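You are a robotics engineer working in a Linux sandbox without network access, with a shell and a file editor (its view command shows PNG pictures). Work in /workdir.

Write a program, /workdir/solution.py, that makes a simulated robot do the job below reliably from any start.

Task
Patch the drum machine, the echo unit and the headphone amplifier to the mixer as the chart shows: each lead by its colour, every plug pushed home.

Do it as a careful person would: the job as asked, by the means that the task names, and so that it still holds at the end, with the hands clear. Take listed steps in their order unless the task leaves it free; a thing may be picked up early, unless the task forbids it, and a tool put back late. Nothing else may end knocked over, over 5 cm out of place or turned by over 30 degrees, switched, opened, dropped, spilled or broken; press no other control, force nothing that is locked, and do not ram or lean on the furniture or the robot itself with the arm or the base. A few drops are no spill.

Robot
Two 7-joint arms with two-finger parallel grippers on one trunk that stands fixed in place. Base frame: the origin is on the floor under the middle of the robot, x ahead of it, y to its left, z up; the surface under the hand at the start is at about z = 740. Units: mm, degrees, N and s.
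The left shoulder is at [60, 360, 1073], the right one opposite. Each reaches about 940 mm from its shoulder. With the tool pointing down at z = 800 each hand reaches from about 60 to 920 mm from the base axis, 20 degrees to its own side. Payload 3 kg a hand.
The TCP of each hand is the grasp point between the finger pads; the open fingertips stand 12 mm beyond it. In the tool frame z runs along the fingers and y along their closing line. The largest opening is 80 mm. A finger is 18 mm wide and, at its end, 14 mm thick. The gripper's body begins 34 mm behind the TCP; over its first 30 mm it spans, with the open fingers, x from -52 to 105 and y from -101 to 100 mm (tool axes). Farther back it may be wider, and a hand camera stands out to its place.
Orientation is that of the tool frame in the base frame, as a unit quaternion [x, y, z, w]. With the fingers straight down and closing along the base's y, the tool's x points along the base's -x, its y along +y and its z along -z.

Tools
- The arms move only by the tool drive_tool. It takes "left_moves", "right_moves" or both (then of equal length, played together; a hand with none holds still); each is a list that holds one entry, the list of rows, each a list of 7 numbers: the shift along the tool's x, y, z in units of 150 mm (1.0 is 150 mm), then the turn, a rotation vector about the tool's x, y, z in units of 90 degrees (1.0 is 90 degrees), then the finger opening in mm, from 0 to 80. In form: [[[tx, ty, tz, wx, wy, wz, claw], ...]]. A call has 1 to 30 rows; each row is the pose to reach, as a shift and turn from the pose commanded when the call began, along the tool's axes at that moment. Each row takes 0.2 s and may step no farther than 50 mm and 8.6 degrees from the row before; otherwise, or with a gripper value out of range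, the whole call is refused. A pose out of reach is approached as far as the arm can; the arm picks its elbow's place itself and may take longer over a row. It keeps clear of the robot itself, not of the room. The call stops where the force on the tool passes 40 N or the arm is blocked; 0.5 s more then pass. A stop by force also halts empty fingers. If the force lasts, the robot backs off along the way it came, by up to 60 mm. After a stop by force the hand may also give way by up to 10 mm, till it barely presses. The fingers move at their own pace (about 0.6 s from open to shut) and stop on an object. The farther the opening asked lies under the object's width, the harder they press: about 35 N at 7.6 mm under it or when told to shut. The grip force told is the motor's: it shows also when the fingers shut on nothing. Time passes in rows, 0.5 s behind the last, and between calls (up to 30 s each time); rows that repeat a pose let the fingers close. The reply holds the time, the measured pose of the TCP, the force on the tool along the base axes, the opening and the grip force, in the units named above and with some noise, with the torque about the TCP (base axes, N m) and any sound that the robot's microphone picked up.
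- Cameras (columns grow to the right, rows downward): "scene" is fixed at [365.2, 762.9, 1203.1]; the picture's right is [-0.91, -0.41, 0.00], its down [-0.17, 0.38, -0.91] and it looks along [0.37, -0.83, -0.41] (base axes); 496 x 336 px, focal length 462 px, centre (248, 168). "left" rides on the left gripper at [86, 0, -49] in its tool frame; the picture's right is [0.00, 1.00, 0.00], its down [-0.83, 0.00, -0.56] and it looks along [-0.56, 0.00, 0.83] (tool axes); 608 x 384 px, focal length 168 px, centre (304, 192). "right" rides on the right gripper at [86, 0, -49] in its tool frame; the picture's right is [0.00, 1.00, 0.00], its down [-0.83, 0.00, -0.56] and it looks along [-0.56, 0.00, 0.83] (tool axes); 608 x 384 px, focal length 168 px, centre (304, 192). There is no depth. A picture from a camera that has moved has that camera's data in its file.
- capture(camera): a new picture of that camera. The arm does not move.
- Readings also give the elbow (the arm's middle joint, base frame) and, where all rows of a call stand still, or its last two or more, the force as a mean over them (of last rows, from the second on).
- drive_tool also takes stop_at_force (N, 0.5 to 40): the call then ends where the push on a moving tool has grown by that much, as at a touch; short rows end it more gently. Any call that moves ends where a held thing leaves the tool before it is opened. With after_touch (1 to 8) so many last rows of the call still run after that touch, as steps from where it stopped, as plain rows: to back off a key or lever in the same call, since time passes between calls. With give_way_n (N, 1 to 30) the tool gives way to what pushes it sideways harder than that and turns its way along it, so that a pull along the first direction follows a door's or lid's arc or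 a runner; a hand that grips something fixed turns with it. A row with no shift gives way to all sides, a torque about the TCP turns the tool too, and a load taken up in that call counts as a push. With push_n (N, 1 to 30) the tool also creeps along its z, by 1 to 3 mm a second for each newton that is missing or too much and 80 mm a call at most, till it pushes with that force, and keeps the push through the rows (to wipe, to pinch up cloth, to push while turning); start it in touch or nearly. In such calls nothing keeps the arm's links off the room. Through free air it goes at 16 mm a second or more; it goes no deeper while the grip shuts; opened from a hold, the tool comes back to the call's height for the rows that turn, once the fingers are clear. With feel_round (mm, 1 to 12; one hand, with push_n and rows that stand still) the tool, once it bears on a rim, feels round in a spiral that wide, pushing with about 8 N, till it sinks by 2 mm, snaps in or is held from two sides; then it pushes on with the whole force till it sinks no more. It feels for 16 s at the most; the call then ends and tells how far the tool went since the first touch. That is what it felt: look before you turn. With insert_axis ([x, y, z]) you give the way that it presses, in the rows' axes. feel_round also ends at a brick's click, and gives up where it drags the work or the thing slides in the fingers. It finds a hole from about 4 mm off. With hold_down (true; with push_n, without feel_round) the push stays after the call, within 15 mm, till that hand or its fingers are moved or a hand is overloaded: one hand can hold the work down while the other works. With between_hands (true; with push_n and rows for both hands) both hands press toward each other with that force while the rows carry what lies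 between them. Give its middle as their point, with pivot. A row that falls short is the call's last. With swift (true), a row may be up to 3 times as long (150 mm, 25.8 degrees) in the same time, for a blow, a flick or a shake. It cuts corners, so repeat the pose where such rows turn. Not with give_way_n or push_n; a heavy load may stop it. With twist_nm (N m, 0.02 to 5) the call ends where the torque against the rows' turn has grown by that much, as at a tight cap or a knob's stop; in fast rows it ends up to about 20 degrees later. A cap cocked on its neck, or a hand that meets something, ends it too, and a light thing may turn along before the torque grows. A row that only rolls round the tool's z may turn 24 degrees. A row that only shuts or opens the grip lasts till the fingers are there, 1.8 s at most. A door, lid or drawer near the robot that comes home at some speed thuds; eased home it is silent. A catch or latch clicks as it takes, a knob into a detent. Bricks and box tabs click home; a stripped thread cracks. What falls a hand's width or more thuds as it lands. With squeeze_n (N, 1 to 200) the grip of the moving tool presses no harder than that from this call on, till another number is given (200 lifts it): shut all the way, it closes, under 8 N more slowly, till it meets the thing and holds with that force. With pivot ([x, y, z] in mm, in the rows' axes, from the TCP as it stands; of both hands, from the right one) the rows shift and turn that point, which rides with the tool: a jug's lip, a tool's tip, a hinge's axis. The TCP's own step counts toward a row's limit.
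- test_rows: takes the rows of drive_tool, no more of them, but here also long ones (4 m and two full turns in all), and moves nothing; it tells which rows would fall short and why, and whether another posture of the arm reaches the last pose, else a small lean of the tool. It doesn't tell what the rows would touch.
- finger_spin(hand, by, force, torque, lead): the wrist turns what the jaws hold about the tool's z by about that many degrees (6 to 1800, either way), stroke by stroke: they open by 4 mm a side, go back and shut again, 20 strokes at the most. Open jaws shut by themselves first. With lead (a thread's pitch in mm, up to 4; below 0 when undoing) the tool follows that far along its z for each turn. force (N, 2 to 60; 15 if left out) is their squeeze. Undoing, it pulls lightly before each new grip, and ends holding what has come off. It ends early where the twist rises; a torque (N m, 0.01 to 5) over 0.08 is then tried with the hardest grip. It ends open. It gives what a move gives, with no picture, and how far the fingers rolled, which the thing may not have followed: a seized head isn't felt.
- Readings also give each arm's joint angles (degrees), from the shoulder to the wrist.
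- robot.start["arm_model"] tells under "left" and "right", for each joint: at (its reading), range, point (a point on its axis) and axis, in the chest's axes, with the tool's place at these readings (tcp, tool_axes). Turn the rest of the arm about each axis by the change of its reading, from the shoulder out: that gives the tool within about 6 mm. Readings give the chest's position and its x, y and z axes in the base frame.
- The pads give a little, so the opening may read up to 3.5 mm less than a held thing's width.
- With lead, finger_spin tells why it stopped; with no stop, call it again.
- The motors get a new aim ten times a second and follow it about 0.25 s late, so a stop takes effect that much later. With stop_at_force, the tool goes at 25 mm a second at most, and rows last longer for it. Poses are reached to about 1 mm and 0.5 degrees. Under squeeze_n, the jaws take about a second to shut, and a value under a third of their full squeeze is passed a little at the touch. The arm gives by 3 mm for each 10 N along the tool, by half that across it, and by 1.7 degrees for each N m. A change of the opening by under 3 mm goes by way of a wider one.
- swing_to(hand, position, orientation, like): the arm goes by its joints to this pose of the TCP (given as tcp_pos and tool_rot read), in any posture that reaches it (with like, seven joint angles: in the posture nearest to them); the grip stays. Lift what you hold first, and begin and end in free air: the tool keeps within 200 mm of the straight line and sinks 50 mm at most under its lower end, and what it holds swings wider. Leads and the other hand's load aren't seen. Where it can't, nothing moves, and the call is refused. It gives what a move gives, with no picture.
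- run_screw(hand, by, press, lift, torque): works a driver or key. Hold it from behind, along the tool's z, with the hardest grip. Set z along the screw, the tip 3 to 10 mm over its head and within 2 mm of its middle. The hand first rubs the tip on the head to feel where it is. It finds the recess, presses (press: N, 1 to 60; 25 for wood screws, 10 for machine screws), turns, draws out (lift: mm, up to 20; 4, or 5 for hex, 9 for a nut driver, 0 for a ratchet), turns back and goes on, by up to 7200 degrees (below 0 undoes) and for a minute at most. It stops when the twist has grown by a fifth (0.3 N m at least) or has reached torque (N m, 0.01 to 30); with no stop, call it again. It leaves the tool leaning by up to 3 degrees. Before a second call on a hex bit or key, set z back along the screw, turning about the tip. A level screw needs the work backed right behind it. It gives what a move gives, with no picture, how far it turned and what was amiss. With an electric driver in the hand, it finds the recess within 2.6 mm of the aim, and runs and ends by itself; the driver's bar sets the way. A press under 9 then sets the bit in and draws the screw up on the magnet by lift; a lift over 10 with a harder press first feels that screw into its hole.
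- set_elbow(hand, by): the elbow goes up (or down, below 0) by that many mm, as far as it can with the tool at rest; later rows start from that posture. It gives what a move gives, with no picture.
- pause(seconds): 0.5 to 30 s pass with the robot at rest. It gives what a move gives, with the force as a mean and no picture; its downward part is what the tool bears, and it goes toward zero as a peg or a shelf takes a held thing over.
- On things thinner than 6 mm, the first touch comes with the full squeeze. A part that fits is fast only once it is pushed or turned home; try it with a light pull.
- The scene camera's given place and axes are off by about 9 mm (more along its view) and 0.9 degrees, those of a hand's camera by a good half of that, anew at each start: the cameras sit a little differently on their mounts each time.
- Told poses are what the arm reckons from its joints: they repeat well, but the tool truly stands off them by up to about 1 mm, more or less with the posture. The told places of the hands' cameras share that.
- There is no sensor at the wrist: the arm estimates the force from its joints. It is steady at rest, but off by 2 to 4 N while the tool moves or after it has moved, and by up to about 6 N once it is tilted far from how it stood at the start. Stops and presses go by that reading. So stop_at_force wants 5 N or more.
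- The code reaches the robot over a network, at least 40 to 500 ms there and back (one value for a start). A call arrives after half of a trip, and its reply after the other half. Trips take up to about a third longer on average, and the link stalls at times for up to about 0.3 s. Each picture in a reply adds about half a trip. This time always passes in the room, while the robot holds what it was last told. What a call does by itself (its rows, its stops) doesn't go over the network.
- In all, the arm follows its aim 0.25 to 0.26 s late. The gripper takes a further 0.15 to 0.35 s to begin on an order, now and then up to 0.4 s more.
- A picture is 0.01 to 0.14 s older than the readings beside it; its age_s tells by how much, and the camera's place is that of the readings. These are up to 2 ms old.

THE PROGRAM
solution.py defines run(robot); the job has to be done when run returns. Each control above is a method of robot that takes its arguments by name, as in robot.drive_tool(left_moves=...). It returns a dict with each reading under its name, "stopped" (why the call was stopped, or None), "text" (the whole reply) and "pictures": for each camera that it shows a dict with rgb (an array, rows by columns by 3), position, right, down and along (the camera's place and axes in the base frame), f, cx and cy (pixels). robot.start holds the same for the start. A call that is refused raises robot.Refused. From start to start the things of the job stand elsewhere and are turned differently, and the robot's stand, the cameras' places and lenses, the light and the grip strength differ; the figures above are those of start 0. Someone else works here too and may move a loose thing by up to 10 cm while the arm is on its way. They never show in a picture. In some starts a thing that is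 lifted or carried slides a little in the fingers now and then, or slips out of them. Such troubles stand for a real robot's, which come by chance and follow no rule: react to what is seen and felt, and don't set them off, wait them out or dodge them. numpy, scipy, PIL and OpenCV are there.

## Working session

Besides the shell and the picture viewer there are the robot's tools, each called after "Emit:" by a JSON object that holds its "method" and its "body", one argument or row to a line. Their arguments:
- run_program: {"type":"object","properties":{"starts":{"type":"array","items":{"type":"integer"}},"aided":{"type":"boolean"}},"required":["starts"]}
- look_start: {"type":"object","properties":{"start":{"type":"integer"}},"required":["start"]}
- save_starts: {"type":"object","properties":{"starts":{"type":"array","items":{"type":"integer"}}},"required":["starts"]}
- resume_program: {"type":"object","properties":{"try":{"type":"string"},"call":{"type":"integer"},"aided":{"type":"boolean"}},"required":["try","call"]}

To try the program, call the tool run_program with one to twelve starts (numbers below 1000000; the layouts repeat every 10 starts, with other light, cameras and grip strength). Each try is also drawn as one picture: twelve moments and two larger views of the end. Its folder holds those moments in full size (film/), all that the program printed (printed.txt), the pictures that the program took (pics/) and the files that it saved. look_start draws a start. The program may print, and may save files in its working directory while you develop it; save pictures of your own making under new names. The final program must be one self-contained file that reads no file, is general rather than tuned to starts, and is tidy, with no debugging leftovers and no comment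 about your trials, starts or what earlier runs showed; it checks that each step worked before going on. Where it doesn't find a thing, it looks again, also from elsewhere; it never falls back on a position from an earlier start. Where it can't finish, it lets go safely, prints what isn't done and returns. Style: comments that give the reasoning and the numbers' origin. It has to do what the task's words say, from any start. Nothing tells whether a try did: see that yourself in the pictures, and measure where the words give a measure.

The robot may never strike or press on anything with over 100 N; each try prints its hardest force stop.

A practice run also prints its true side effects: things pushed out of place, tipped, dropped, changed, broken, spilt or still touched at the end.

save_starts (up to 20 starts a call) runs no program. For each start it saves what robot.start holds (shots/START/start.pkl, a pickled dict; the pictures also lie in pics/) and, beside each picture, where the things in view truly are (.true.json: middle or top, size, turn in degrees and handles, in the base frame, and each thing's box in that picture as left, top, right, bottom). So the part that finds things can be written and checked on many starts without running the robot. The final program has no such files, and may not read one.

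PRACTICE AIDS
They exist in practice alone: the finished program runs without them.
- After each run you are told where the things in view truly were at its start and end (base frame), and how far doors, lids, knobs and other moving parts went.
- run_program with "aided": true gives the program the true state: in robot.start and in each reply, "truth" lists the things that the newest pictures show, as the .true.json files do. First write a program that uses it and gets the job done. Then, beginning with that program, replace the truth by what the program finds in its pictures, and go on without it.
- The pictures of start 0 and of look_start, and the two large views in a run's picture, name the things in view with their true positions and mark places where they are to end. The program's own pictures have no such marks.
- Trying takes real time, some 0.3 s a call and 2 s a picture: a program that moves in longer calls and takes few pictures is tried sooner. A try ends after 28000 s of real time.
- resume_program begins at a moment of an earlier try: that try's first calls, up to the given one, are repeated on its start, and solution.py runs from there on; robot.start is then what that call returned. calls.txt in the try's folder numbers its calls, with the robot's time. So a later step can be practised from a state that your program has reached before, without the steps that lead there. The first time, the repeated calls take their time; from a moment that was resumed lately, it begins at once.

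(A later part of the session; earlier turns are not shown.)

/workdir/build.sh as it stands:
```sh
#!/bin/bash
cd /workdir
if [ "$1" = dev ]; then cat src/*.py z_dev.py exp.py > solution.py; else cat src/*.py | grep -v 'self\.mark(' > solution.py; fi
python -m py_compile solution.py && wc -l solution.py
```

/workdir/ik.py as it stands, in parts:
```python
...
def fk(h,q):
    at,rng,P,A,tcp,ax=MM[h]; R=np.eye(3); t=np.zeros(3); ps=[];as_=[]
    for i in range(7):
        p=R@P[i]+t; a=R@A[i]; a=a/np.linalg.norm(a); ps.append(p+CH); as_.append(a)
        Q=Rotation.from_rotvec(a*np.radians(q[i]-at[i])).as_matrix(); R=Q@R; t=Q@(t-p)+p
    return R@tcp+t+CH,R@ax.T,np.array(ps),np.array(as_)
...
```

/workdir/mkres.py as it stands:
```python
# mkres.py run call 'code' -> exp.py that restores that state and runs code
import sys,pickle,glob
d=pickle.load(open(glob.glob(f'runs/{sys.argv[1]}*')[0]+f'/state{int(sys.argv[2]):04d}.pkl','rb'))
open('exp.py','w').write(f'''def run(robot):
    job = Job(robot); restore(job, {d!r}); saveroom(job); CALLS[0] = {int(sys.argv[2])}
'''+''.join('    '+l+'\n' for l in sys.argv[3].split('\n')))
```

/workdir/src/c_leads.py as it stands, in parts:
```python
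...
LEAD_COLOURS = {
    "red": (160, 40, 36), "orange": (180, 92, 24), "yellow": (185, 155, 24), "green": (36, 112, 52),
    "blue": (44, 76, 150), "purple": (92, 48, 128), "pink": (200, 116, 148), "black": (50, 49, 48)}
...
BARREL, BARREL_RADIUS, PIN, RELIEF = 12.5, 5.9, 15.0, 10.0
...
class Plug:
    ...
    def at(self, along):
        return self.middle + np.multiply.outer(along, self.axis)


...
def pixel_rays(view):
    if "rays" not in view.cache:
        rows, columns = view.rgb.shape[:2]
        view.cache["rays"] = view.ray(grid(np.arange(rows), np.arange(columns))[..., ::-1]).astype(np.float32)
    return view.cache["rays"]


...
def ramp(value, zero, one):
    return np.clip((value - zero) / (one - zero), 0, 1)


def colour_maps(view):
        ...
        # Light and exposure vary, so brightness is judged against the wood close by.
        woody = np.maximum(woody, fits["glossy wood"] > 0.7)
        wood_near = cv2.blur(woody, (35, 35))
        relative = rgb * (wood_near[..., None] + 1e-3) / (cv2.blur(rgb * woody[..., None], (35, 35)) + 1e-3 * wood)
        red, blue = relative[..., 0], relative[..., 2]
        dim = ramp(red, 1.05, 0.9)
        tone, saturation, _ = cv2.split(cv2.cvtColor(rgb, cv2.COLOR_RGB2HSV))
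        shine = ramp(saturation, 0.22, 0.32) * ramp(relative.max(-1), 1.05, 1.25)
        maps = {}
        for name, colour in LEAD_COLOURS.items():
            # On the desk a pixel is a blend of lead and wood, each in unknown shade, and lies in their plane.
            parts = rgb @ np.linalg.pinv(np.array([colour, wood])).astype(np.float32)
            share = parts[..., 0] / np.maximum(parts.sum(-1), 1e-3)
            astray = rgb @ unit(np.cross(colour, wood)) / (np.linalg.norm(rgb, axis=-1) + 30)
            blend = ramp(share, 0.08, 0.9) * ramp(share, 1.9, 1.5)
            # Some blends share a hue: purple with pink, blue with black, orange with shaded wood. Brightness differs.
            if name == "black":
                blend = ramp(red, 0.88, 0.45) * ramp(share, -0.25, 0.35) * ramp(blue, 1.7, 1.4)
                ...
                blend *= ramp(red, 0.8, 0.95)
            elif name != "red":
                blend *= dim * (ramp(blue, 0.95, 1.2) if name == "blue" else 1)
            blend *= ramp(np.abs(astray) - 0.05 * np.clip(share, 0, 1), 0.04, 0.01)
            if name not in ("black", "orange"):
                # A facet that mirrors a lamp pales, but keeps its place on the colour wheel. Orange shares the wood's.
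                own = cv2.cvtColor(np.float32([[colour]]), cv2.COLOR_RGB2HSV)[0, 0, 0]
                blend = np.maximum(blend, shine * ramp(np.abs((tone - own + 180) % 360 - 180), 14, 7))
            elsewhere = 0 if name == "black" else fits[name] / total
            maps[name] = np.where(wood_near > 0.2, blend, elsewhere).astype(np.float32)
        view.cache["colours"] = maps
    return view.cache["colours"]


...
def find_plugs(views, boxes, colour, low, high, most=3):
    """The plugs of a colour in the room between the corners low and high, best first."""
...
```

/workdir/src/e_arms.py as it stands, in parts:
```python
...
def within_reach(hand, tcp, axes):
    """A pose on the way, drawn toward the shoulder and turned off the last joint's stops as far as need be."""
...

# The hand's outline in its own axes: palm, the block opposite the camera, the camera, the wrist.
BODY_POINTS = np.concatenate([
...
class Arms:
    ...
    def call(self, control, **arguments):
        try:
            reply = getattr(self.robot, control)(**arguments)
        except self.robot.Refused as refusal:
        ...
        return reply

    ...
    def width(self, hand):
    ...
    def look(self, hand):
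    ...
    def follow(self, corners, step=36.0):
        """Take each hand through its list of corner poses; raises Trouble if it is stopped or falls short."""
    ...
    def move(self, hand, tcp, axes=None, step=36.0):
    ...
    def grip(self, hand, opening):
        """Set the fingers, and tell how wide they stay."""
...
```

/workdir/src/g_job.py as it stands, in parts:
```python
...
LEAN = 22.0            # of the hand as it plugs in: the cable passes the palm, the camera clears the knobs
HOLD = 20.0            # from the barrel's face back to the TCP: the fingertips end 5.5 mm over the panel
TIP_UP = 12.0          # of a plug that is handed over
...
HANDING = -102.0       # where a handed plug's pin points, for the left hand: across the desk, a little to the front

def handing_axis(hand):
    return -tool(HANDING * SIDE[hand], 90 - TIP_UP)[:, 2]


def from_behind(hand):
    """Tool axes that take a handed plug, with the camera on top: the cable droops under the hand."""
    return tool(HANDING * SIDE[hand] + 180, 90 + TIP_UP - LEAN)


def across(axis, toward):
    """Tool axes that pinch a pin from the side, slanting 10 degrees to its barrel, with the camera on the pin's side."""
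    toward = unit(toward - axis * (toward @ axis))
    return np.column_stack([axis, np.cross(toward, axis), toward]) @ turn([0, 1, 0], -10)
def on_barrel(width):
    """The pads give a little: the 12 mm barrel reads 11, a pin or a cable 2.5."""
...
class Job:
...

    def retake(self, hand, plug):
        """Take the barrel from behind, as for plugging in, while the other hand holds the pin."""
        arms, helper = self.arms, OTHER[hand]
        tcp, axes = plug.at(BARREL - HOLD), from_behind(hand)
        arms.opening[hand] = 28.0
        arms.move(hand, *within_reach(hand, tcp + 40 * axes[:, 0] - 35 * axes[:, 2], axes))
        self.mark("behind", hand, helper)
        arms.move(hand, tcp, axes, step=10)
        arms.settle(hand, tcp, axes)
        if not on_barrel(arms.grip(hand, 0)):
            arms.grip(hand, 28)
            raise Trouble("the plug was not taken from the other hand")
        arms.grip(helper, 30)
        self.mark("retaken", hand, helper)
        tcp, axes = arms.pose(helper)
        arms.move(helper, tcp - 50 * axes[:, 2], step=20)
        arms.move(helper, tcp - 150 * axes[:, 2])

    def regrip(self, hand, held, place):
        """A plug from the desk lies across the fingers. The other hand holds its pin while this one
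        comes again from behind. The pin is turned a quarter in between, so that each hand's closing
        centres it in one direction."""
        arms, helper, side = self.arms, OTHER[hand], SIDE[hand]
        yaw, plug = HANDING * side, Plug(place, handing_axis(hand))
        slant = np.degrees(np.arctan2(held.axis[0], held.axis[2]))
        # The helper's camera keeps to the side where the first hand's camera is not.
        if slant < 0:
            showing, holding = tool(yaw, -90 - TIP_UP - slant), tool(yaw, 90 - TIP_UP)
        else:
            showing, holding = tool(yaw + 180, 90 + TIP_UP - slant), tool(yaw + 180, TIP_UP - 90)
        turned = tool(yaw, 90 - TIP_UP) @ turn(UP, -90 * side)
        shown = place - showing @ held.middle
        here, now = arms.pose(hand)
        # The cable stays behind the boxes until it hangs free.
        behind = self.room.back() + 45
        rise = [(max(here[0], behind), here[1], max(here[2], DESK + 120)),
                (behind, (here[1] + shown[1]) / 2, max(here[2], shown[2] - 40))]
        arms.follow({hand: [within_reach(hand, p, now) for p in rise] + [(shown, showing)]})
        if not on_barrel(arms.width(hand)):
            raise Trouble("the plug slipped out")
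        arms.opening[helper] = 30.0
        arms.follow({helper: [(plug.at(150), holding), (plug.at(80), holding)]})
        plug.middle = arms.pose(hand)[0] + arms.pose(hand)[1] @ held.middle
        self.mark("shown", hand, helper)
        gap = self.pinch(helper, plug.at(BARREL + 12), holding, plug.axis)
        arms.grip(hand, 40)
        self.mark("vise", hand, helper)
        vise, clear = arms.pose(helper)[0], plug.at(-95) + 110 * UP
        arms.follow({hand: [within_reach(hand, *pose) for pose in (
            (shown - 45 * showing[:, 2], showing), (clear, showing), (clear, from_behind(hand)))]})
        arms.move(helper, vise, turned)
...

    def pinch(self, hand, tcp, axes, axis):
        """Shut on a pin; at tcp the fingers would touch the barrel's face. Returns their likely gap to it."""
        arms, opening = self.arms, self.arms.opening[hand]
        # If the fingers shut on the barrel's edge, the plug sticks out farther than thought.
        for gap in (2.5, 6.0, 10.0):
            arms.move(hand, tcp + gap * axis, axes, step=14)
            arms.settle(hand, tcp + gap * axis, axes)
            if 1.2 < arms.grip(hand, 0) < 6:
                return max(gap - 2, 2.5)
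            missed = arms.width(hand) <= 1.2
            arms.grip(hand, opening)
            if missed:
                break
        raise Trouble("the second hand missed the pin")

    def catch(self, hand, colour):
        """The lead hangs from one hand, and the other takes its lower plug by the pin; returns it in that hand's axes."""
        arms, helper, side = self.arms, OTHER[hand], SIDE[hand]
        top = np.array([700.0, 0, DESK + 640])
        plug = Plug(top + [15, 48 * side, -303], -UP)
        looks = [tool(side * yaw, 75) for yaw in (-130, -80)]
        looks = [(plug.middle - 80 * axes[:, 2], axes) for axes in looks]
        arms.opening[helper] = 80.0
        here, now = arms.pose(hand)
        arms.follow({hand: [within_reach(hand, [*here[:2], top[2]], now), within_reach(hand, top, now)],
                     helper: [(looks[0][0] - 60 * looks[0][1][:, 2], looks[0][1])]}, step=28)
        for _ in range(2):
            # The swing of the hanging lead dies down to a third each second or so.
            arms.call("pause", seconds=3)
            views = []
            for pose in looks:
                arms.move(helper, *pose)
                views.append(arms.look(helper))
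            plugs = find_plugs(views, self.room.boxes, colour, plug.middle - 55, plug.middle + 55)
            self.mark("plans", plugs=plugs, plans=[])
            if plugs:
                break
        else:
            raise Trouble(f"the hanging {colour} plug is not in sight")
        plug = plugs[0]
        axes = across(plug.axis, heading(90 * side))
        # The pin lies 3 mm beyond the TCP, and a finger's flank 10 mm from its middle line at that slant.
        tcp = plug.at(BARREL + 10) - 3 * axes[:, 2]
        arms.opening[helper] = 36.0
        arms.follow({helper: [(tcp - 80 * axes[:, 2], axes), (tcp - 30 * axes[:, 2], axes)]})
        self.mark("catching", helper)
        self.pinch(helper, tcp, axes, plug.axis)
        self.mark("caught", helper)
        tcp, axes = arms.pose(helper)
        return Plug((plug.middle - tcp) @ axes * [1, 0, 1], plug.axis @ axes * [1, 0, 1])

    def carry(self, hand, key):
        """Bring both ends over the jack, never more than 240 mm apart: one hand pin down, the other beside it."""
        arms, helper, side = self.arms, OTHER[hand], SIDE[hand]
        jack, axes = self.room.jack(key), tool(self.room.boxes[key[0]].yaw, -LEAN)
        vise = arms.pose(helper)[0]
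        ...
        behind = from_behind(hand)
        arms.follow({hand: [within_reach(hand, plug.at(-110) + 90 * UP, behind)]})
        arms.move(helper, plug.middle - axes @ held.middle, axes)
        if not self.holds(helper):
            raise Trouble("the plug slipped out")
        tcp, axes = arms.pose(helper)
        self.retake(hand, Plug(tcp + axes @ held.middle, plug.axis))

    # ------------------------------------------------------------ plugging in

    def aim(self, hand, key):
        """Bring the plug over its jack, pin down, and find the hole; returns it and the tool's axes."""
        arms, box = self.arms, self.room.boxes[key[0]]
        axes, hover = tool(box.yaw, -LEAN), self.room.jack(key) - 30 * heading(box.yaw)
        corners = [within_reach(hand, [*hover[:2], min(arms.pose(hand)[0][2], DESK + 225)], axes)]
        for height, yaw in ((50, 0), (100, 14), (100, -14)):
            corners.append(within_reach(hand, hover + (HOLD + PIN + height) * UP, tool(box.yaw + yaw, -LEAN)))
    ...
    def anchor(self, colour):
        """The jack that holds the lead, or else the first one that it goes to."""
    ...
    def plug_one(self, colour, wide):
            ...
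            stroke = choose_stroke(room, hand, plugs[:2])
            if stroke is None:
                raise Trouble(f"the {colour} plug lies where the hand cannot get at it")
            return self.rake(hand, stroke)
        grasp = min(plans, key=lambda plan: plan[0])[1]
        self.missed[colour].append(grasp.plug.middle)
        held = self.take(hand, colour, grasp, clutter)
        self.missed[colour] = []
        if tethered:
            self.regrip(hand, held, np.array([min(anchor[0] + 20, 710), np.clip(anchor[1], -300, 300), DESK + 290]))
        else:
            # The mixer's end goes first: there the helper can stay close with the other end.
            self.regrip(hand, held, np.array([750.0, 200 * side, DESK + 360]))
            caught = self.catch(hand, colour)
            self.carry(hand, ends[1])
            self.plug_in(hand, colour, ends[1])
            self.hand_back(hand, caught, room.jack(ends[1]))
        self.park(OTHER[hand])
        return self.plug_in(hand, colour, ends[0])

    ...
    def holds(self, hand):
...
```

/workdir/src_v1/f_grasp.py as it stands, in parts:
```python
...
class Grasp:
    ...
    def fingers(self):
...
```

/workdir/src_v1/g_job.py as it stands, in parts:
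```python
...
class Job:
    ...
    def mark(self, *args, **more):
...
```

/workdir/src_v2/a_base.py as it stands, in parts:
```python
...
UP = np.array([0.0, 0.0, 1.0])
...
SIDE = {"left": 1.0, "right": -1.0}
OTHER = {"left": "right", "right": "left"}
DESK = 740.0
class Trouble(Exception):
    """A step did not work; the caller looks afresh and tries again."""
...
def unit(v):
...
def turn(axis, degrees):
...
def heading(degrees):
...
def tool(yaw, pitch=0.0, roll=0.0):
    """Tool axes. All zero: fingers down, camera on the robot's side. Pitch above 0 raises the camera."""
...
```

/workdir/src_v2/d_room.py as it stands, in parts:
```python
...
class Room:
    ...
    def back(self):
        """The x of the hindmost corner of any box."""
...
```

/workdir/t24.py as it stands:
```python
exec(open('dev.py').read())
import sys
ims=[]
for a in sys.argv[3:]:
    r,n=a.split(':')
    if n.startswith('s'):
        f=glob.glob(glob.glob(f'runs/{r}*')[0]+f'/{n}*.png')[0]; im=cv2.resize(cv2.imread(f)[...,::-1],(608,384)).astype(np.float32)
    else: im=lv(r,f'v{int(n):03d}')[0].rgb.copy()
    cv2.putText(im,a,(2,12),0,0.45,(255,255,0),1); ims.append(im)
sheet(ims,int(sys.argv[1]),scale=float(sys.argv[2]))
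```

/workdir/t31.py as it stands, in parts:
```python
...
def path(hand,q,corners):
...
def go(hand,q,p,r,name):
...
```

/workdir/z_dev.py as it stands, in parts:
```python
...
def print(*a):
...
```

```bash
cd /workdir && python - <<'E'
s=open('src/g_job.py').read()
def rep(a,b,cnt=1):
    global s
    assert s.count(a)>=1,a
    s=s.replace(a,b,cnt)
rep('''def handing_axis(hand):
    return -tool(HANDING * SIDE[hand], 90 - TIP_UP)[:, 2]


def from_behind(hand):
    """Tool axes that take a handed plug, with the camera on top: the cable droops under the hand."""
    return tool(HANDING * SIDE[hand] + 180, 90 + TIP_UP - LEAN)


def across(axis, toward):
    """Tool axes that pinch a pin from the side, slanting 10 degrees to its barrel, with the camera on the pin's side."""
''','''def from_behind(axis, camera):
    """Tool axes that hold a plug as for plugging in, with the camera to the given side of it."""
    camera = unit(camera - axis * (camera @ axis))
    return np.column_stack([camera, np.cross(axis, camera), axis]) @ turn([0, 1, 0], -LEAN)


def across(axis, toward):
    """Tool axes that pinch a pin from the side, slanting 10 degrees to its barrel, with the camera on the pin's side."""
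''')
rep('''    def retake(self, hand, plug):''','''    def retake(self, hand, plug, axes):''')
rep('''        tcp, axes = plug.at(BARREL - HOLD), from_behind(hand)
''','''        tcp = plug.at(BARREL - HOLD)
''')
a=s.index("    def regrip(self"); b=s.index("    def pinch(self")
s=s[:a]+'''    def regrip(self, hand, held, rise, place):
        """A plug from the desk lies across the fingers. The other hand holds its pin while this one
        comes again from behind. The pin is turned a quarter in between, so that each hand's closing
        centres it in one direction."""
        arms, helper, side = self.arms, OTHER[hand], SIDE[hand]
        yaw = HANDING * side
        plug = Plug(place, -tool(yaw, 90 - TIP_UP)[:, 2])
        slant = np.degrees(np.arctan2(held.axis[0], held.axis[2]))
        # The helper's camera keeps to the side where the first hand's camera is not.
        if slant < 0:
            showing, holding = tool(yaw, -90 - TIP_UP - slant), tool(yaw, 90 - TIP_UP)
        else:
            showing, holding = tool(yaw + 180, 90 + TIP_UP - slant), tool(yaw + 180, TIP_UP - 90)
        turned, behind = tool(yaw, 90 - TIP_UP) @ turn(UP, -90 * side), from_behind(plug.axis, UP)
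        shown = place - showing @ held.middle
        arms.follow({hand: [within_reach(hand, p, arms.pose(hand)[1]) for p in rise] + [(shown, showing)]}, step=30)
        if not on_barrel(arms.width(hand)):
            raise Trouble("the plug slipped out")
        arms.opening[helper] = 30.0
        arms.follow({helper: [(plug.at(150), holding), (plug.at(80), holding)]})
        plug.middle = arms.pose(hand)[0] + arms.pose(hand)[1] @ held.middle
        self.mark("shown", hand, helper)
        gap = self.pinch(helper, plug.at(BARREL + 12), holding, plug.axis)
        arms.grip(hand, 40)
        self.mark("vise", hand, helper)
        vise, clear = arms.pose(helper)[0], plug.at(-95) + 110 * UP
        arms.follow({hand: [within_reach(hand, *pose) for pose in (
            (shown - 45 * showing[:, 2], showing), (clear, showing), (clear, behind))]})
        arms.move(helper, vise, turned)
        self.retake(hand, Plug(arms.pose(helper)[0] - (BARREL + 12 + gap) * plug.axis, plug.axis), behind)

'''+s[b:]
a=s.index("    def catch(self"); b=s.index("    # ------------------------------------------------------------ plugging in")
s=s[:a]+'''    def catch(self, hand, colour):
        """The lead hangs from one hand, and the other takes its lower plug by the pin; returns it in that hand's axes."""
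        arms, helper, side = self.arms, OTHER[hand], SIDE[hand]
        top = np.array([700.0, 0, DESK + 640])
        plug = Plug(top + [15, 48 * side, -303], -UP)
        # With the camera level with the plug and turned away from the robot, the plain wall is behind it.
        looks = [(plug.middle - 135 * heading(side * sight) - 15 * UP, tool(side * yaw, -80))
                 for sight, yaw in ((28, 70), (65, 80))]
        looks = [(eye - axes @ CAMERA, axes) for eye, axes in looks]
        arms.opening[helper] = 80.0
        arms.follow({hand: [within_reach(hand, top, arms.pose(hand)[1])],
                     helper: [(looks[0][0] - 90 * looks[0][1][:, 2], looks[0][1])]}, step=28)
        for _ in range(2):
            # The swing of the hanging lead dies down to a third each second or so.
            arms.call("pause", seconds=3)
            views = []
            for pose in looks:
                arms.move(helper, *pose)
                views.append(arms.look(helper))
            plugs = find_plugs(views, self.room.boxes, colour, plug.middle - 55, plug.middle + 55)
            self.mark("plans", plugs=plugs, plans=[])
            if plugs:
                break
        else:
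            raise Trouble(f"the hanging {colour} plug is not in sight")
        plug = plugs[0]
        axes = across(plug.axis, heading(90 * side))
        # The pin lies 3 mm beyond the TCP, and a finger's flank 10 mm from its middle line at that slant.
        tcp = plug.at(BARREL + 10) - 3 * axes[:, 2]
        arms.opening[helper] = 36.0
        arms.follow({helper: [(tcp - 90 * axes[:, 2], axes), (tcp - 30 * axes[:, 2], axes)]})
        self.mark("catching", helper)
        self.pinch(helper, tcp, axes, plug.axis)
        self.mark("caught", helper)
        tcp, axes = arms.pose(helper)
        return Plug((plug.middle - tcp) @ axes * [1, 0, 1], plug.axis @ axes * [1, 0, 1])

    def carry(self, hand, key):
        """Bring both ends over the jack, never more than 240 mm apart: one hand pin down, the other beside it."""
        arms, helper, side = self.arms, OTHER[hand], SIDE[hand]
        jack, axes = self.room.jack(key), tool(self.room.boxes[key[0]].yaw, -LEAN)
        vise, waiting = arms.pose(helper)[0], tool(90 * side, -45)
        arms.move(hand, vise + [-20, 10 * side, 210], step=24)
        # The helper keeps farther from the robot, so that the cable stays behind the first hand.
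        arms.follow({hand: [(vise + [-60, 70 * side, 140], axes)], helper: [(vise + [30, -70 * side, 10], waiting)]})
        self.mark("carried", hand, helper)
        for height, helper_height in ((310, 250), (200, 200)):
            arms.follow({hand: [(jack + [-30, 0, height], axes)], helper: [(jack + [50, -135 * side, helper_height], waiting)]})
        self.mark("carried", hand, helper)

    def hand_back(self, hand, held, jack):
        """The helper brings the caught plug over the plugged one, where the cable is slack, and the first hand takes it."""
        arms, helper = self.arms, OTHER[hand]
        place, axes = jack + [-10, -50 * SIDE[hand], 220], arms.pose(helper)[1]
        # The plug's place is best known along the helper's closing line, so the first hand closes across that.
        axis = axes @ held.axis
        behind = from_behind(axis, -np.sign(axes[0, 1]) * axes[:, 1])
        arms.move(hand, place - 110 * axis + 60 * behind[:, 0], behind)
        arms.move(helper, place, axes)
        if not self.holds(helper):
            raise Trouble("the plug slipped out")
        tcp, axes = arms.pose(helper)
        self.retake(hand, Plug(tcp + axes @ held.middle, axis), behind)

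'''+s[b:]
rep('''        if tethered:
            self.regrip(hand, held, np.array([min(anchor[0] + 20, 710), np.clip(anchor[1], -300, 300), DESK + 290]))
        else:
            # The mixer's end goes first: there the helper can stay close with the other end.
            self.regrip(hand, held, np.array([750.0, 200 * side, DESK + 360]))
''','''        # The cable stays behind the boxes until it hangs free.
        x, y, z = self.arms.pose(hand)[0]
        x = max(x, room.back() + 45)
        if tethered:
            place = np.array([min(anchor[0] + 20, 710), np.clip(anchor[1], -300, 300), DESK + 290])
            self.regrip(hand, held, [(x, y, max(z, DESK + 120)), (x, (y + place[1]) / 2, DESK + 250)], place)
        else:
            self.regrip(hand, held, [(x, y, DESK + up) for up in (120, 370, 570)], np.array([640.0, 180 * side, DESK + 580]))
            # The mixer's end goes first: there the helper can stay close with the other end.
''')
open('src/g_job.py','w').write(s)
s=open('src/e_arms.py').read()
rep('''# The hand's outline in its own axes''','''CAMERA = np.array([86.0, 0.0, -49.0])
# The hand's outline in its own axes''')
open('src/e_arms.py','w').write(s)
s=open('src/c_leads.py').read()
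rep('''            elsewhere = 0 if name == "black" else fits[name] / total
''','''            elsewhere = dark if name == "black" else fits[name] / total
''')
rep('''        maps = {}
        for name, colour in LEAD_COLOURS.items():''','''        # Off the desk, black shows only against the walls, which is where the rays are near level or rise.
        dark = ramp(rgb[..., 1] / cv2.morphologyEx(rgb[..., 1], cv2.MORPH_CLOSE, np.ones((35, 35))), 0.85, 0.5)
        dark *= pixel_rays(view)[..., 2] > -0.2
        maps = {}
        for name, colour in LEAD_COLOURS.items():''')
open('src/c_leads.py','w').write(s)
E
cat > t32.py <<'E'
exec(open('t31.py').read().split("if __name__")[0])
for s,B,A in ((1,'left','right'),):
  for slant in (-95,-70,-45,45,78):
    print('slant',slant)
    yaw=HANDING*s; place=np.array([640.,180*s,1320]); plug=Plug(place,-tool(yaw,90-TIP_UP)[:,2])
    if slant<0: showing,holding=tool(yaw,-90-TIP_UP-slant),tool(yaw,90-TIP_UP); pick=tool(95,-(slant+90))
    else: showing,holding=tool(yaw+180,90+TIP_UP-slant),tool(yaw+180,TIP_UP-90); pick=tool(-85,90-slant)
    turned,behind=tool(yaw,90-TIP_UP)@turn(UP,-90*s),from_behind(plug.axis,UP)
    q=np.array([14,20,0,98,0,62,14.]); 
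    if fk(B,q)[0][1]*s<360: q=np.array([-14,20,0,98,0,62,-14.])
    q=go(B,q,[780,334*s,755],pick,'pick')
    for up in (370,570): q=go(B,q,*within_reach(B,[780,334*s,740+up],pick),'rise')
    q=go(B,q,place,showing,'show'); clear=plug.at(-95)+110*UP
    for p in ((place-45*showing[:,2],showing),(clear,showing),(clear,behind),(plug.at(-7.5),behind)): q=go(B,q,*within_reach(B,*p),'clear')
    qa=np.array([-14,20,0,98,0,62,-14.])
    for p in ((plug.at(150),holding),(plug.at(25),holding),(plug.at(25),turned)): qa=go(A,qa,*p,'  A')
E
python t32.py
```

```text
slant -95
pick       [780 334 755] [ 8. 56. -8. 81. 17. 44. 86.] err 0 margins [152.  43. 156.  75. 147.  77.  33.] rows 12
rise       [ 780.  334. 1110.] [  9.  33. -12.  67.  12.  81.  92.] err 0 margins [154.  47. 152.  61. 148.  79.  27.] rows 10
rise       [ 704.  337. 1310.] [  7.  27. -13.  46.  11. 108.  95.] err 0 margins [155.  69. 151.  40. 153.  71.  24.] rows 6
show       [ 640.  180. 1320.] [  6.  15.  12.  62.   4. 103. -84.] err 0 margins [156.  73. 152.  41. 153.  72.  32.] rows 25
clear      [ 633.  188. 1365.] [  7.  22.  12.  45.   3. 113. -83.] err 0 margins [157.  77. 152.  39. 160.  66. 125.] rows 2
clear      [ 600.  280. 1410.] [ -1.  17.   9.  43.   5. 120. -91.] err 0 margins [159.  79. 153.  37. 159.  59. 118.] rows 4
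clear      [ 659.  271. 1410.] [-18.  22.   7.  64.  78. 114.  90.] err 0 margins [146.  76. 155.  32.  86.  57.  29.] rows 25
clear      [ 642.  187. 1318.] [-12.  12.   9.  88.  75. 103.  77.] err 0 margins [148.  81. 155.  66.  87.  68.  33.] rows 4
  A        [ 609.   36. 1351.] [  6.  -0.  21. 101.  83.  50.  86.] err 0 margins [151.  82. 143.  67.  81.  83.  33.] rows 18
  A        [ 635.  156. 1325.] [15. 18. 27. 84. 75. 35. 90.] err 0 margins [149.  81. 137.  77.  82.  68.  29.] rows 4
  A        [ 635.  156. 1325.] [12. 18. 31. 84. 74. 34.  1.] err 0 margins [149.  81. 133.  78.  89.  67.  36.] rows 12
slant -70
pick       [780 334 755] [ 20.  60. -19.  76.  -4.  50. 107.] err 0 margins [144.  39. 145.  70. 157.  81.  12.] rows 13
rise       [ 780.  334. 1110.] [ 21.  38. -23.  62.  -6.  86.  98.] err 0 margins [142.  43. 141.  56. 158.  85.  13.] rows 10
rise       [ 696.  337. 1310.] [ 23.  29. -24.  45.  -9. 110.  93.] err 0 margins [141.  64. 140.  39. 155.  69.  21.] rows 7
show       [ 640.  180. 1320.] [  1.  13.   6.  70.  31.  99. -90.] err 0 margins [142.  70. 141.  38. 133.  66.  33.] rows 26
clear      [ 645.  203. 1358.] [ -1.  18.   6.  56.  32. 107. -88.] err 0 margins [163.  81. 158.  50. 132.  72. 120.] rows 2
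clear      [ 616.  277. 1410.] [ -8.  20.   4.  44.  35. 121. -89.] err 0 margins [156.  79. 159.  38. 129.  58. 120.] rows 3
clear      [ 659.  271. 1410.] [-14.  22.   1.  64.  80. 115.  90.] err 0 margins [150.  77. 160.  38.  84.  59.  29.] rows 24
clear      [ 642.  187. 1318.] [ -7.  12.   3.  88.  76. 103.  76.] err 0 margins [152.  81. 161.  66.  85.  67.  33.] rows 4
  A        [ 609.   36. 1351.] [  6.  -0.  21. 101.  83.  50.  86.] err 0 margins [151.  82. 143.  67.  81.  83.  33.] rows 18
  A        [ 635.  156. 1325.] [15. 18. 27. 84. 75. 35. 90.] err 0 margins [149.  81. 137.  77.  82.  68.  29.] rows 4
  A        [ 635.  156. 1325.] [12. 18. 31. 84. 74. 34.  1.] err 0 margins [149.  81. 133.  78.  89.  67.  36.] rows 12
slant -45
pick       [780 334 755] [ 30.  72. -31.  63. -14.  66. 117.] err 3 margins [134.  27. 133.  57. 142.  86.   2.] rows 14
rise       [ 780.  334. 1110.] [ 34.  47. -38.  57. -18.  91. 100.] err 0 margins [129.  31. 126.  51. 146.  88.   3.] rows 10
rise       [ 708.  337. 1310.] [ 36.  38. -42.  44. -22. 109.  88.] err 0 margins [127.  55. 122.  38. 142.  70.  20.] rows 6
show       [ 640.  180. 1320.] [  6.  97.   6.   8.  80. 133. -34.] err 573 margins [130.   2. 117.   2.  84.  30.  38.] rows 29
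clear      [ 648.  217. 1345.] [-12.  97.   4.   8. 102. 128. -15.] err 589 margins [152.   2. 157.   2.  62.  46. 134.] rows 12
clear      [ 659.  271. 1410.] [-14.  97.   7.   8. 102. 130. -21.] err 598 margins [150.   2. 157.   2.  62.  49. 132.] rows 12
clear      [ 659.  271. 1410.] [ 10.  97.   9.   8.  99.  96. 117.] err 513 margins [151.   2. 155.   2.  57.  51.   2.] rows 15
clear      [ 642.  187. 1318.] [ 11.  97.  -5.   8.  87.  92. 117.] err 501 margins [150.   2. 156.   2.  66.  79.   2.] rows 12
  A        [ 609.   36. 1351.] [  6.  -0.  21. 101.  83.  50.  86.] err 0 margins [151.  82. 143.  67.  81.  83.  33.] rows 18
  A        [ 635.  156. 1325.] [15. 18. 27. 84. 75. 35. 90.] err 0 margins [149.  81. 137.  77.  82.  68.  29.] rows 4
  A        [ 635.  156. 1325.] [12. 18. 31. 84. 74. 34.  1.] err 0 margins [149.  81. 133.  78.  89.  67.  36.] rows 12
slant 45
pick       [780 334 755] [ 12.  68.  -1.  61. -44.  73. -51.] err 0 margins [152.  31. 163.  55. 120.  87. 135.] rows 13
rise       [ 780.  334. 1110.] [ 14.  43.  -1.  55. -42.  97. -71.] err 0 margins [150.  36. 163.  49. 120.  82. 138.] rows 10
rise       [ 708.  337. 1310.] [ 18.  34.  -2.  42. -45. 115. -85.] err 0 margins [146.  59. 162.  36. 119.  64. 124.] rows 6
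show       [ 640.  180. 1320.] [  0.  12.  -0.  79.  56. 100.  82.] err 86 margins [134.  53. 123.  17. 108.  49.  37.] rows 24
clear      [ 648.  217. 1345.] [ -3.  15.  -2.  71.  57. 106.  84.] err 0 margins [161.  84. 162.  65. 107.  73.  35.] rows 2
clear      [ 659.  271. 1410.] [-10.  29.  -2.  41.  63. 120.  96.] err 0 margins [154.  70. 162.  35. 101.  59.  23.] rows 3
clear      [ 659.  271. 1410.] [-14.  22.   2.  64.  80. 115.  90.] err 0 margins [150.  73. 162.  44.  84.  62.  26.] rows 3
clear      [ 642.  187. 1318.] [ -8.  12.   4.  88.  76. 103.  77.] err 0 margins [151.  81. 160.  66.  86.  67.  33.] rows 4
  A        [ 609.   36. 1351.] [  1.  -0.  27. 101.  83.  50. -94.] err 0 margins [149.  82. 137.  67.  81.  83. 115.] rows 18
  A        [ 635.  156. 1325.] [ 11.  18.  32.  84.  73.  34. -89.] err 0 margins [153.  81. 132.  77.  82.  67. 116.] rows 4
  A        [ 635.  156. 1325.] [14. 18. 28. 84. 75. 35.  0.] err 0 margins [150.  81. 132.  78.  89.  67. 119.] rows 12
slant 78
pick       [780 334 755] [ -2.  58.   9.  77. -26.  50. -65.] err 0 margins [151.  41. 155.  71. 138.  81. 138.] rows 11
rise       [ 780.  334. 1110.] [ -3.  35.  13.  63. -19.  86. -75.] err 0 margins [160.  46. 151.  57. 139.  85. 134.] rows 10
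rise       [ 696.  337. 1310.] [ -1.  27.  14.  45. -19. 111. -80.] err 0 margins [161.  66. 150.  39. 145.  68. 129.] rows 7
show       [ 640.  180. 1320.] [  5.  13.   5.  67.  23. 100.  92.] err 0 margins [159.  72. 151.  40. 141.  68.  27.] rows 21
clear      [ 644.  198. 1361.] [  3.  20.   5.  51.  24. 110.  94.] err 0 margins [160.  79. 159.  45. 140.  69.  25.] rows 2
clear      [ 608.  279. 1410.] [ -4.  19.   3.  43.  26. 121.  90.] err 0 margins [160.  80. 160.  37. 138.  58.  27.] rows 3
clear      [ 659.  271. 1410.] [-20.  22.  10.  64.  77. 113.  90.] err 0 margins [144.  77. 154.  38.  87.  58.  27.] rows 8
clear      [ 642.  187. 1318.] [-15.  13.  12.  88.  75. 102.  77.] err 0 margins [145.  81. 152.  66.  88.  68.  33.] rows 4
  A        [ 609.   36. 1351.] [  1.  -0.  27. 101.  83.  50. -94.] err 0 margins [149.  82. 137.  67.  81.  83. 115.] rows 18
  A        [ 635.  156. 1325.] [ 11.  18.  32.  84.  73.  34. -89.] err 0 margins [153.  81. 132.  77.  82.  67. 116.] rows 4
  A        [ 635.  156. 1325.] [14. 18. 28. 84. 75. 35.  0.] err 0 margins [150.  81. 132.  78.  89.  67. 119.] rows 12
```

```bash
cd /workdir && python - <<'E'
s=open('src/g_job.py').read()
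def rep(a,b,cnt=1):
    global s
    assert s.count(a)>=1,a
    s=s.replace(a,b,cnt)
rep('''        arms.follow({hand: [within_reach(hand, p, arms.pose(hand)[1]) for p in rise] + [(shown, showing)]}, step=30)
''','''        way = arms.path(hand, [within_reach(hand, p, arms.pose(hand)[1]) for p in rise] + [(shown, showing)], 28)
        arms.follow({hand: [within_reach(hand, *pose) for pose in way[2:-1:3]] + way[-1:]}, step=30)
''')
open('src/g_job.py','w').write(s)
E
python mkres.py 021 25 'global MARKS, SCENES
MARKS="trouble behind retaken".split(); SCENES="trouble shown hover left behind retaken".split()
for c in "yellow", "black", "blue":
    try:
        job.plug_one(c, False)
    except Trouble as t:
        print(t); job.mark("trouble", *HANDS); job.recover(c)
    job.park(*HANDS)
print("done")' && ./build.sh dev
```

```text
1613 solution.py
```

Emit:
{"method": "resume_program", "body": {
  "try": "017_start11",
  "call": 25
}}

```text
start 11: the program ran to its end; ended at 451 s after 274 calls; force stops 0; side effects: none; picture: runs/022_start11/film.png
truly, at the start (base frame, mm): red patch lead middle [708.0, 91.0, 743.0]; red jack plug middle [673.0, 257.0, 747.0], turned 104.0 degrees; red jack plug middle [742.0, -74.0, 746.0], turned 22.0 degrees; orange patch lead middle [751.0, 181.0, 743.0]; orange jack plug middle [721.0, 347.0, 746.0], turned -171.0 degrees; orange jack plug middle [781.0, 15.0, 746.0], turned 30.0 degrees; yellow patch lead middle [791.0, 172.0, 743.0]; yellow jack plug middle [759.0, 337.0, 746.0], turned -170.0 degrees; yellow jack plug middle [823.0, 6.0, 746.0], turned 12.0 degrees; green patch lead middle [870.0, 151.0, 743.0]; green jack plug middle [878.0, 320.0, 746.0], turned -179.0 degrees; green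 jack plug middle [862.0, -18.0, 746.0], turned 177.0 degrees; blue patch lead middle [757.0, -365.0, 743.0]; blue jack plug middle [749.0, -197.0, 746.0], turned 2.0 degrees; blue jack plug middle [765.0, -534.0, 746.0], turned -19.0 degrees; purple patch lead middle [805.0, -344.0, 743.0]
truly, at the end (base frame, mm): red patch lead middle [708.0, 91.0, 743.0]; red jack plug middle [673.0, 256.0, 747.0], turned 104.0 degrees; red jack plug middle [742.0, -74.0, 746.0], turned 15.0 degrees; orange patch lead middle [751.0, 181.0, 743.0]; orange jack plug middle [721.0, 347.0, 746.0], turned -171.0 degrees; orange jack plug middle [781.0, 15.0, 746.0], turned 30.0 degrees; yellow patch lead middle [670.0, 35.0, 822.0]; yellow jack plug middle [685.0, -50.0, 801.0], turned -89.0 degrees; yellow jack plug middle [695.0, 64.0, 797.0], turned 134.0 degrees; green patch lead middle [870.0, 151.0, 743.0]; green jack plug middle [878.0, 320.0, 746.0], turned -179.0 degrees; green jack plug middle [862.0, -18.0, 746.0], turned 177.0 degrees; blue patch lead middle [732.0, -245.0, 801.0]; blue jack plug middle [749.0, -334.0, 747.0], turned -100.0 degrees; blue jack plug middle [685.0, -146.0, 801.0], turned -85.0 degrees; purple patch lead middle [805.0, -344.0, 743.0]
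```

```bash
cd /workdir && cut -c1-200 runs/022*/log.txt; ls runs/022*/s*.png
```

```text
== yellow HAT wide=False t=30 c=25 v=0
  plugs [759.2 336.  746. ] b101 z0.00 s0.91; [822.5   5.9 746. ] b-78 z0.00 s0.86; plans 1.4 [759.2 336.  753.5] [  0.  -0.   0. 101.]; 5.4 [821.1   7.5 757.6] [-17. -11.   0. -70.]; t=38 c=33
  note spares (1.5,) [760.2 335.6 746. ] 0.9335528966585368 [760.2 335.6 753.5]
  [v007_l_behind t=86 c=54 w=28.2 F=[2.9, -1.5, -2.3] M=[-0.17, -0.09, -0.09] q3=7.2]
  [v008_r_behind t=86 c=54 w=2.6 F=[1.1, -5.2, 3.3] M=[-0.21, 0.19, 0.19] q3=25.1]
  [v009_l_retaken t=95 c=64 w=11.4 F=[0.1, -0.8, -3.5] M=[-0.19, -0.11, 0.08] q3=8.1]
  [v010_r_retaken t=95 c=64 w=30.6 F=[0.7, -4.5, 2.8] M=[-0.1, 0.0, 0.09] q3=25.1]
  plugs [ 726.    58.9 1081.4] b26 z-1.00 s0.81; plans t=108 c=75
  aim left ('mixer', 'CH 3')
  push [-0.1  0.5  3.4] [2.2, 1.8, -1.2] stop  t=136 c=96
  push [ 0.1  0.3 -1.5] [1.7, 1.7, 1.1] stop SNAP t=139 c=97
  [v015_l_behind t=149 c=104 w=28.5 F=[0.0, -0.7, -2.9] M=[-0.11, -0.15, 0.07] q3=68.7]
  [v016_r_behind t=149 c=104 w=2.2 F=[0.4, -1.1, 0.9] M=[-0.05, -0.01, 0.17] q3=-0.4]
  [v017_l_retaken t=155 c=110 w=11.4 F=[2.1, -0.3, -1.8] M=[-0.03, -0.14, 0.04] q3=55.1]
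  [v018_r_retaken t=155 c=110 w=30.4 F=[1.0, -1.3, 0.3] M=[0.06, 0.07, 0.14] q3=-0.3]
  swing right [-13.8  19.6  -0.4  98.2   0.1  62.2 -14. ] None
  aim left ('drum machine', 'HAT')
  push [ 0.5 -0.1 13.9] [-0.9, 1.5, 1.7] stop  t=173 c=127
  push [-0.3  0.4  1. ] [-0.4, 0.6, 1.5] stop SNAP t=177 c=128
  push [0.4 0.1 1.2] [0.7, 0.8, -1.1] stop  t=179 c=129
  swing left [-13.8  19.7  -0.4  98.1   0.   62.3 -14.2] None
== black RIGHT wide=False t=189 c=135 v=20
  plugs [ 881.3 -452.5  746.6] b-105 z0.37 s0.87; plans t=198 c=143
  rake right [array([ 897.1, -452.8,  756.8]), array([ 865.6, -444.5,  755.5])]
== blue IN wide=False t=224 c=153 v=24
  plugs [ 764.4 -533.3  746. ] b-88 z0.00 s0.95; [ 749.  -198.8  746. ] b92 z0.00 s0.94; plans 1.0 [ 764.4 -533.3  753.5] [  0.  -0.   0. -88.]; 3.0 [ 749.9 -200.8  757.5] [20.  5. -0. 93.]; t=233 c=1
  note spares (1.5,) [ 763.9 -533.4  746. ] 0.9678283868798709 [ 763.9 -533.4  753.5]
  [v031_r_behind t=282 c=184 w=28.2 F=[1.4, -3.1, 4.6] M=[-0.24, -0.21, 0.17] q3=9.8]
  [v032_l_behind t=282 c=184 w=2.6 F=[0.7, -1.1, -2.0] M=[-0.07, -0.15, -0.07] q3=28.5]
  [v033_r_retaken t=288 c=190 w=11.5 F=[0.8, -3.3, 4.2] M=[-0.27, -0.13, 0.04] q3=10.6]
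  [v034_l_retaken t=288 c=190 w=30.6 F=[2.1, -1.2, -0.6] M=[-0.12, 0.01, -0.17] q3=28.5]
  plugs [ 722.7  -62.5 1083.3] b146 z-1.00 s0.92; plans t=300 c=201
  aim right ('mixer', 'SEND')
  push [0.5 0.6 3.4] [1.4, -3.1, 0.4] stop  t=328 c=222
  push [ 0.8  0.8 -1.2] [2.0, -1.6, 1.1] stop SNAP t=329 c=223
  [v039_r_behind t=338 c=230 w=28.5 F=[0.8, -4.7, 2.1] M=[0.17, 0.09, 0.22] q3=25.4]
  [v040_l_behind t=338 c=230 w=2.6 F=[0.0, 0.7, -3.2] M=[-0.21, 0.0, 0.14] q3=8.8]
  [v041_r_retaken t=346 c=240 w=11.4 F=[2.2, -4.8, 2.3] M=[0.13, 0.08, 0.37] q3=24.8]
  [v042_l_retaken t=346 c=240 w=30.2 F=[0.4, -0.3, -1.4] M=[-0.11, -0.09, 0.07] q3=8.8]
  swing left [-13.9  19.8  -0.4  97.9   0.3  62.5 -14.4] None
  aim right ('echo unit', 'IN')
  push [0.  0.5 6. ] [-0.1, -5.1, 0.5] stop  t=366 c=257
  push [ 0.  -4.6  2.6] [1.3, -3.1, -0.6] stop  t=376 c=258
  push [ 0.2 -4.6  2.7] [1.0, -5.8, 0.9] stop  t=378 c=259
  push [ 1.4 -4.5  7.5] [2.5, -3.8, 2.5] stop  t=388 c=263
  aim right ('echo unit', 'IN')
  track echo unit [26.  -0.4  0.   1.3]
  push [ 0.   0.6 15.7] [-0.7, -3.3, 1.6] stop  t=402 c=279
  push [ 2.2  1.1 -5. ] [-0.9, -3.9, 1.3] stop  t=416 c=280
  push [ 2.3  0.8 -5.1] [-0.9, -4.5, 0.6] stop  t=417 c=281
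  push [ 3.1  0.5 -5.3] [0.5, -4.4, 0.6] stop  t=424 c=285
the blue plug did not go into IN
  [v049_l_trouble t=426 c=286 w=30.2 F=[-0.1, 0.4, -0.6] M=[0.1, 0.02, 0.1] q3=-0.5]
  [v050_r_trouble t=426 c=286 w=11.7 F=[1.7, -3.6, -2.3] M=[0.28, 0.13, 0.06] q3=13.0]
  lay_down right blue
  swing right [-14.3  19.6   0.   98.2   0.   62.1 -14.4] None
done
runs/022_start11/s006_shown.png
runs/022_start11/s008_behind.png
runs/022_start11/s010_retaken.png
runs/022_start11/s012_hover.png
runs/022_start11/s014_left.png
runs/022_start11/s016_behind.png
runs/022_start11/s018_hover.png
runs/022_start11/s018_retaken.png
runs/022_start11/s020_left.png
runs/022_start11/s030_shown.png
runs/022_start11/s032_behind.png
runs/022_start11/s034_retaken.png
runs/022_start11/s036_hover.png
runs/022_start11/s038_left.png
runs/022_start11/s040_behind.png
runs/022_start11/s042_hover.png
runs/022_start11/s042_retaken.png
runs/022_start11/s044_hover.png
runs/022_start11/s046_hover.png
runs/022_start11/s050_trouble.png
```

```bash
cd /workdir && python t24.py 3 0.8 022:s014 022:s016 022:s020 022:011 022:012 022:020 022:039 022:041 022:s040 022:043 022:044 022:046
```

```text
(no output)
```

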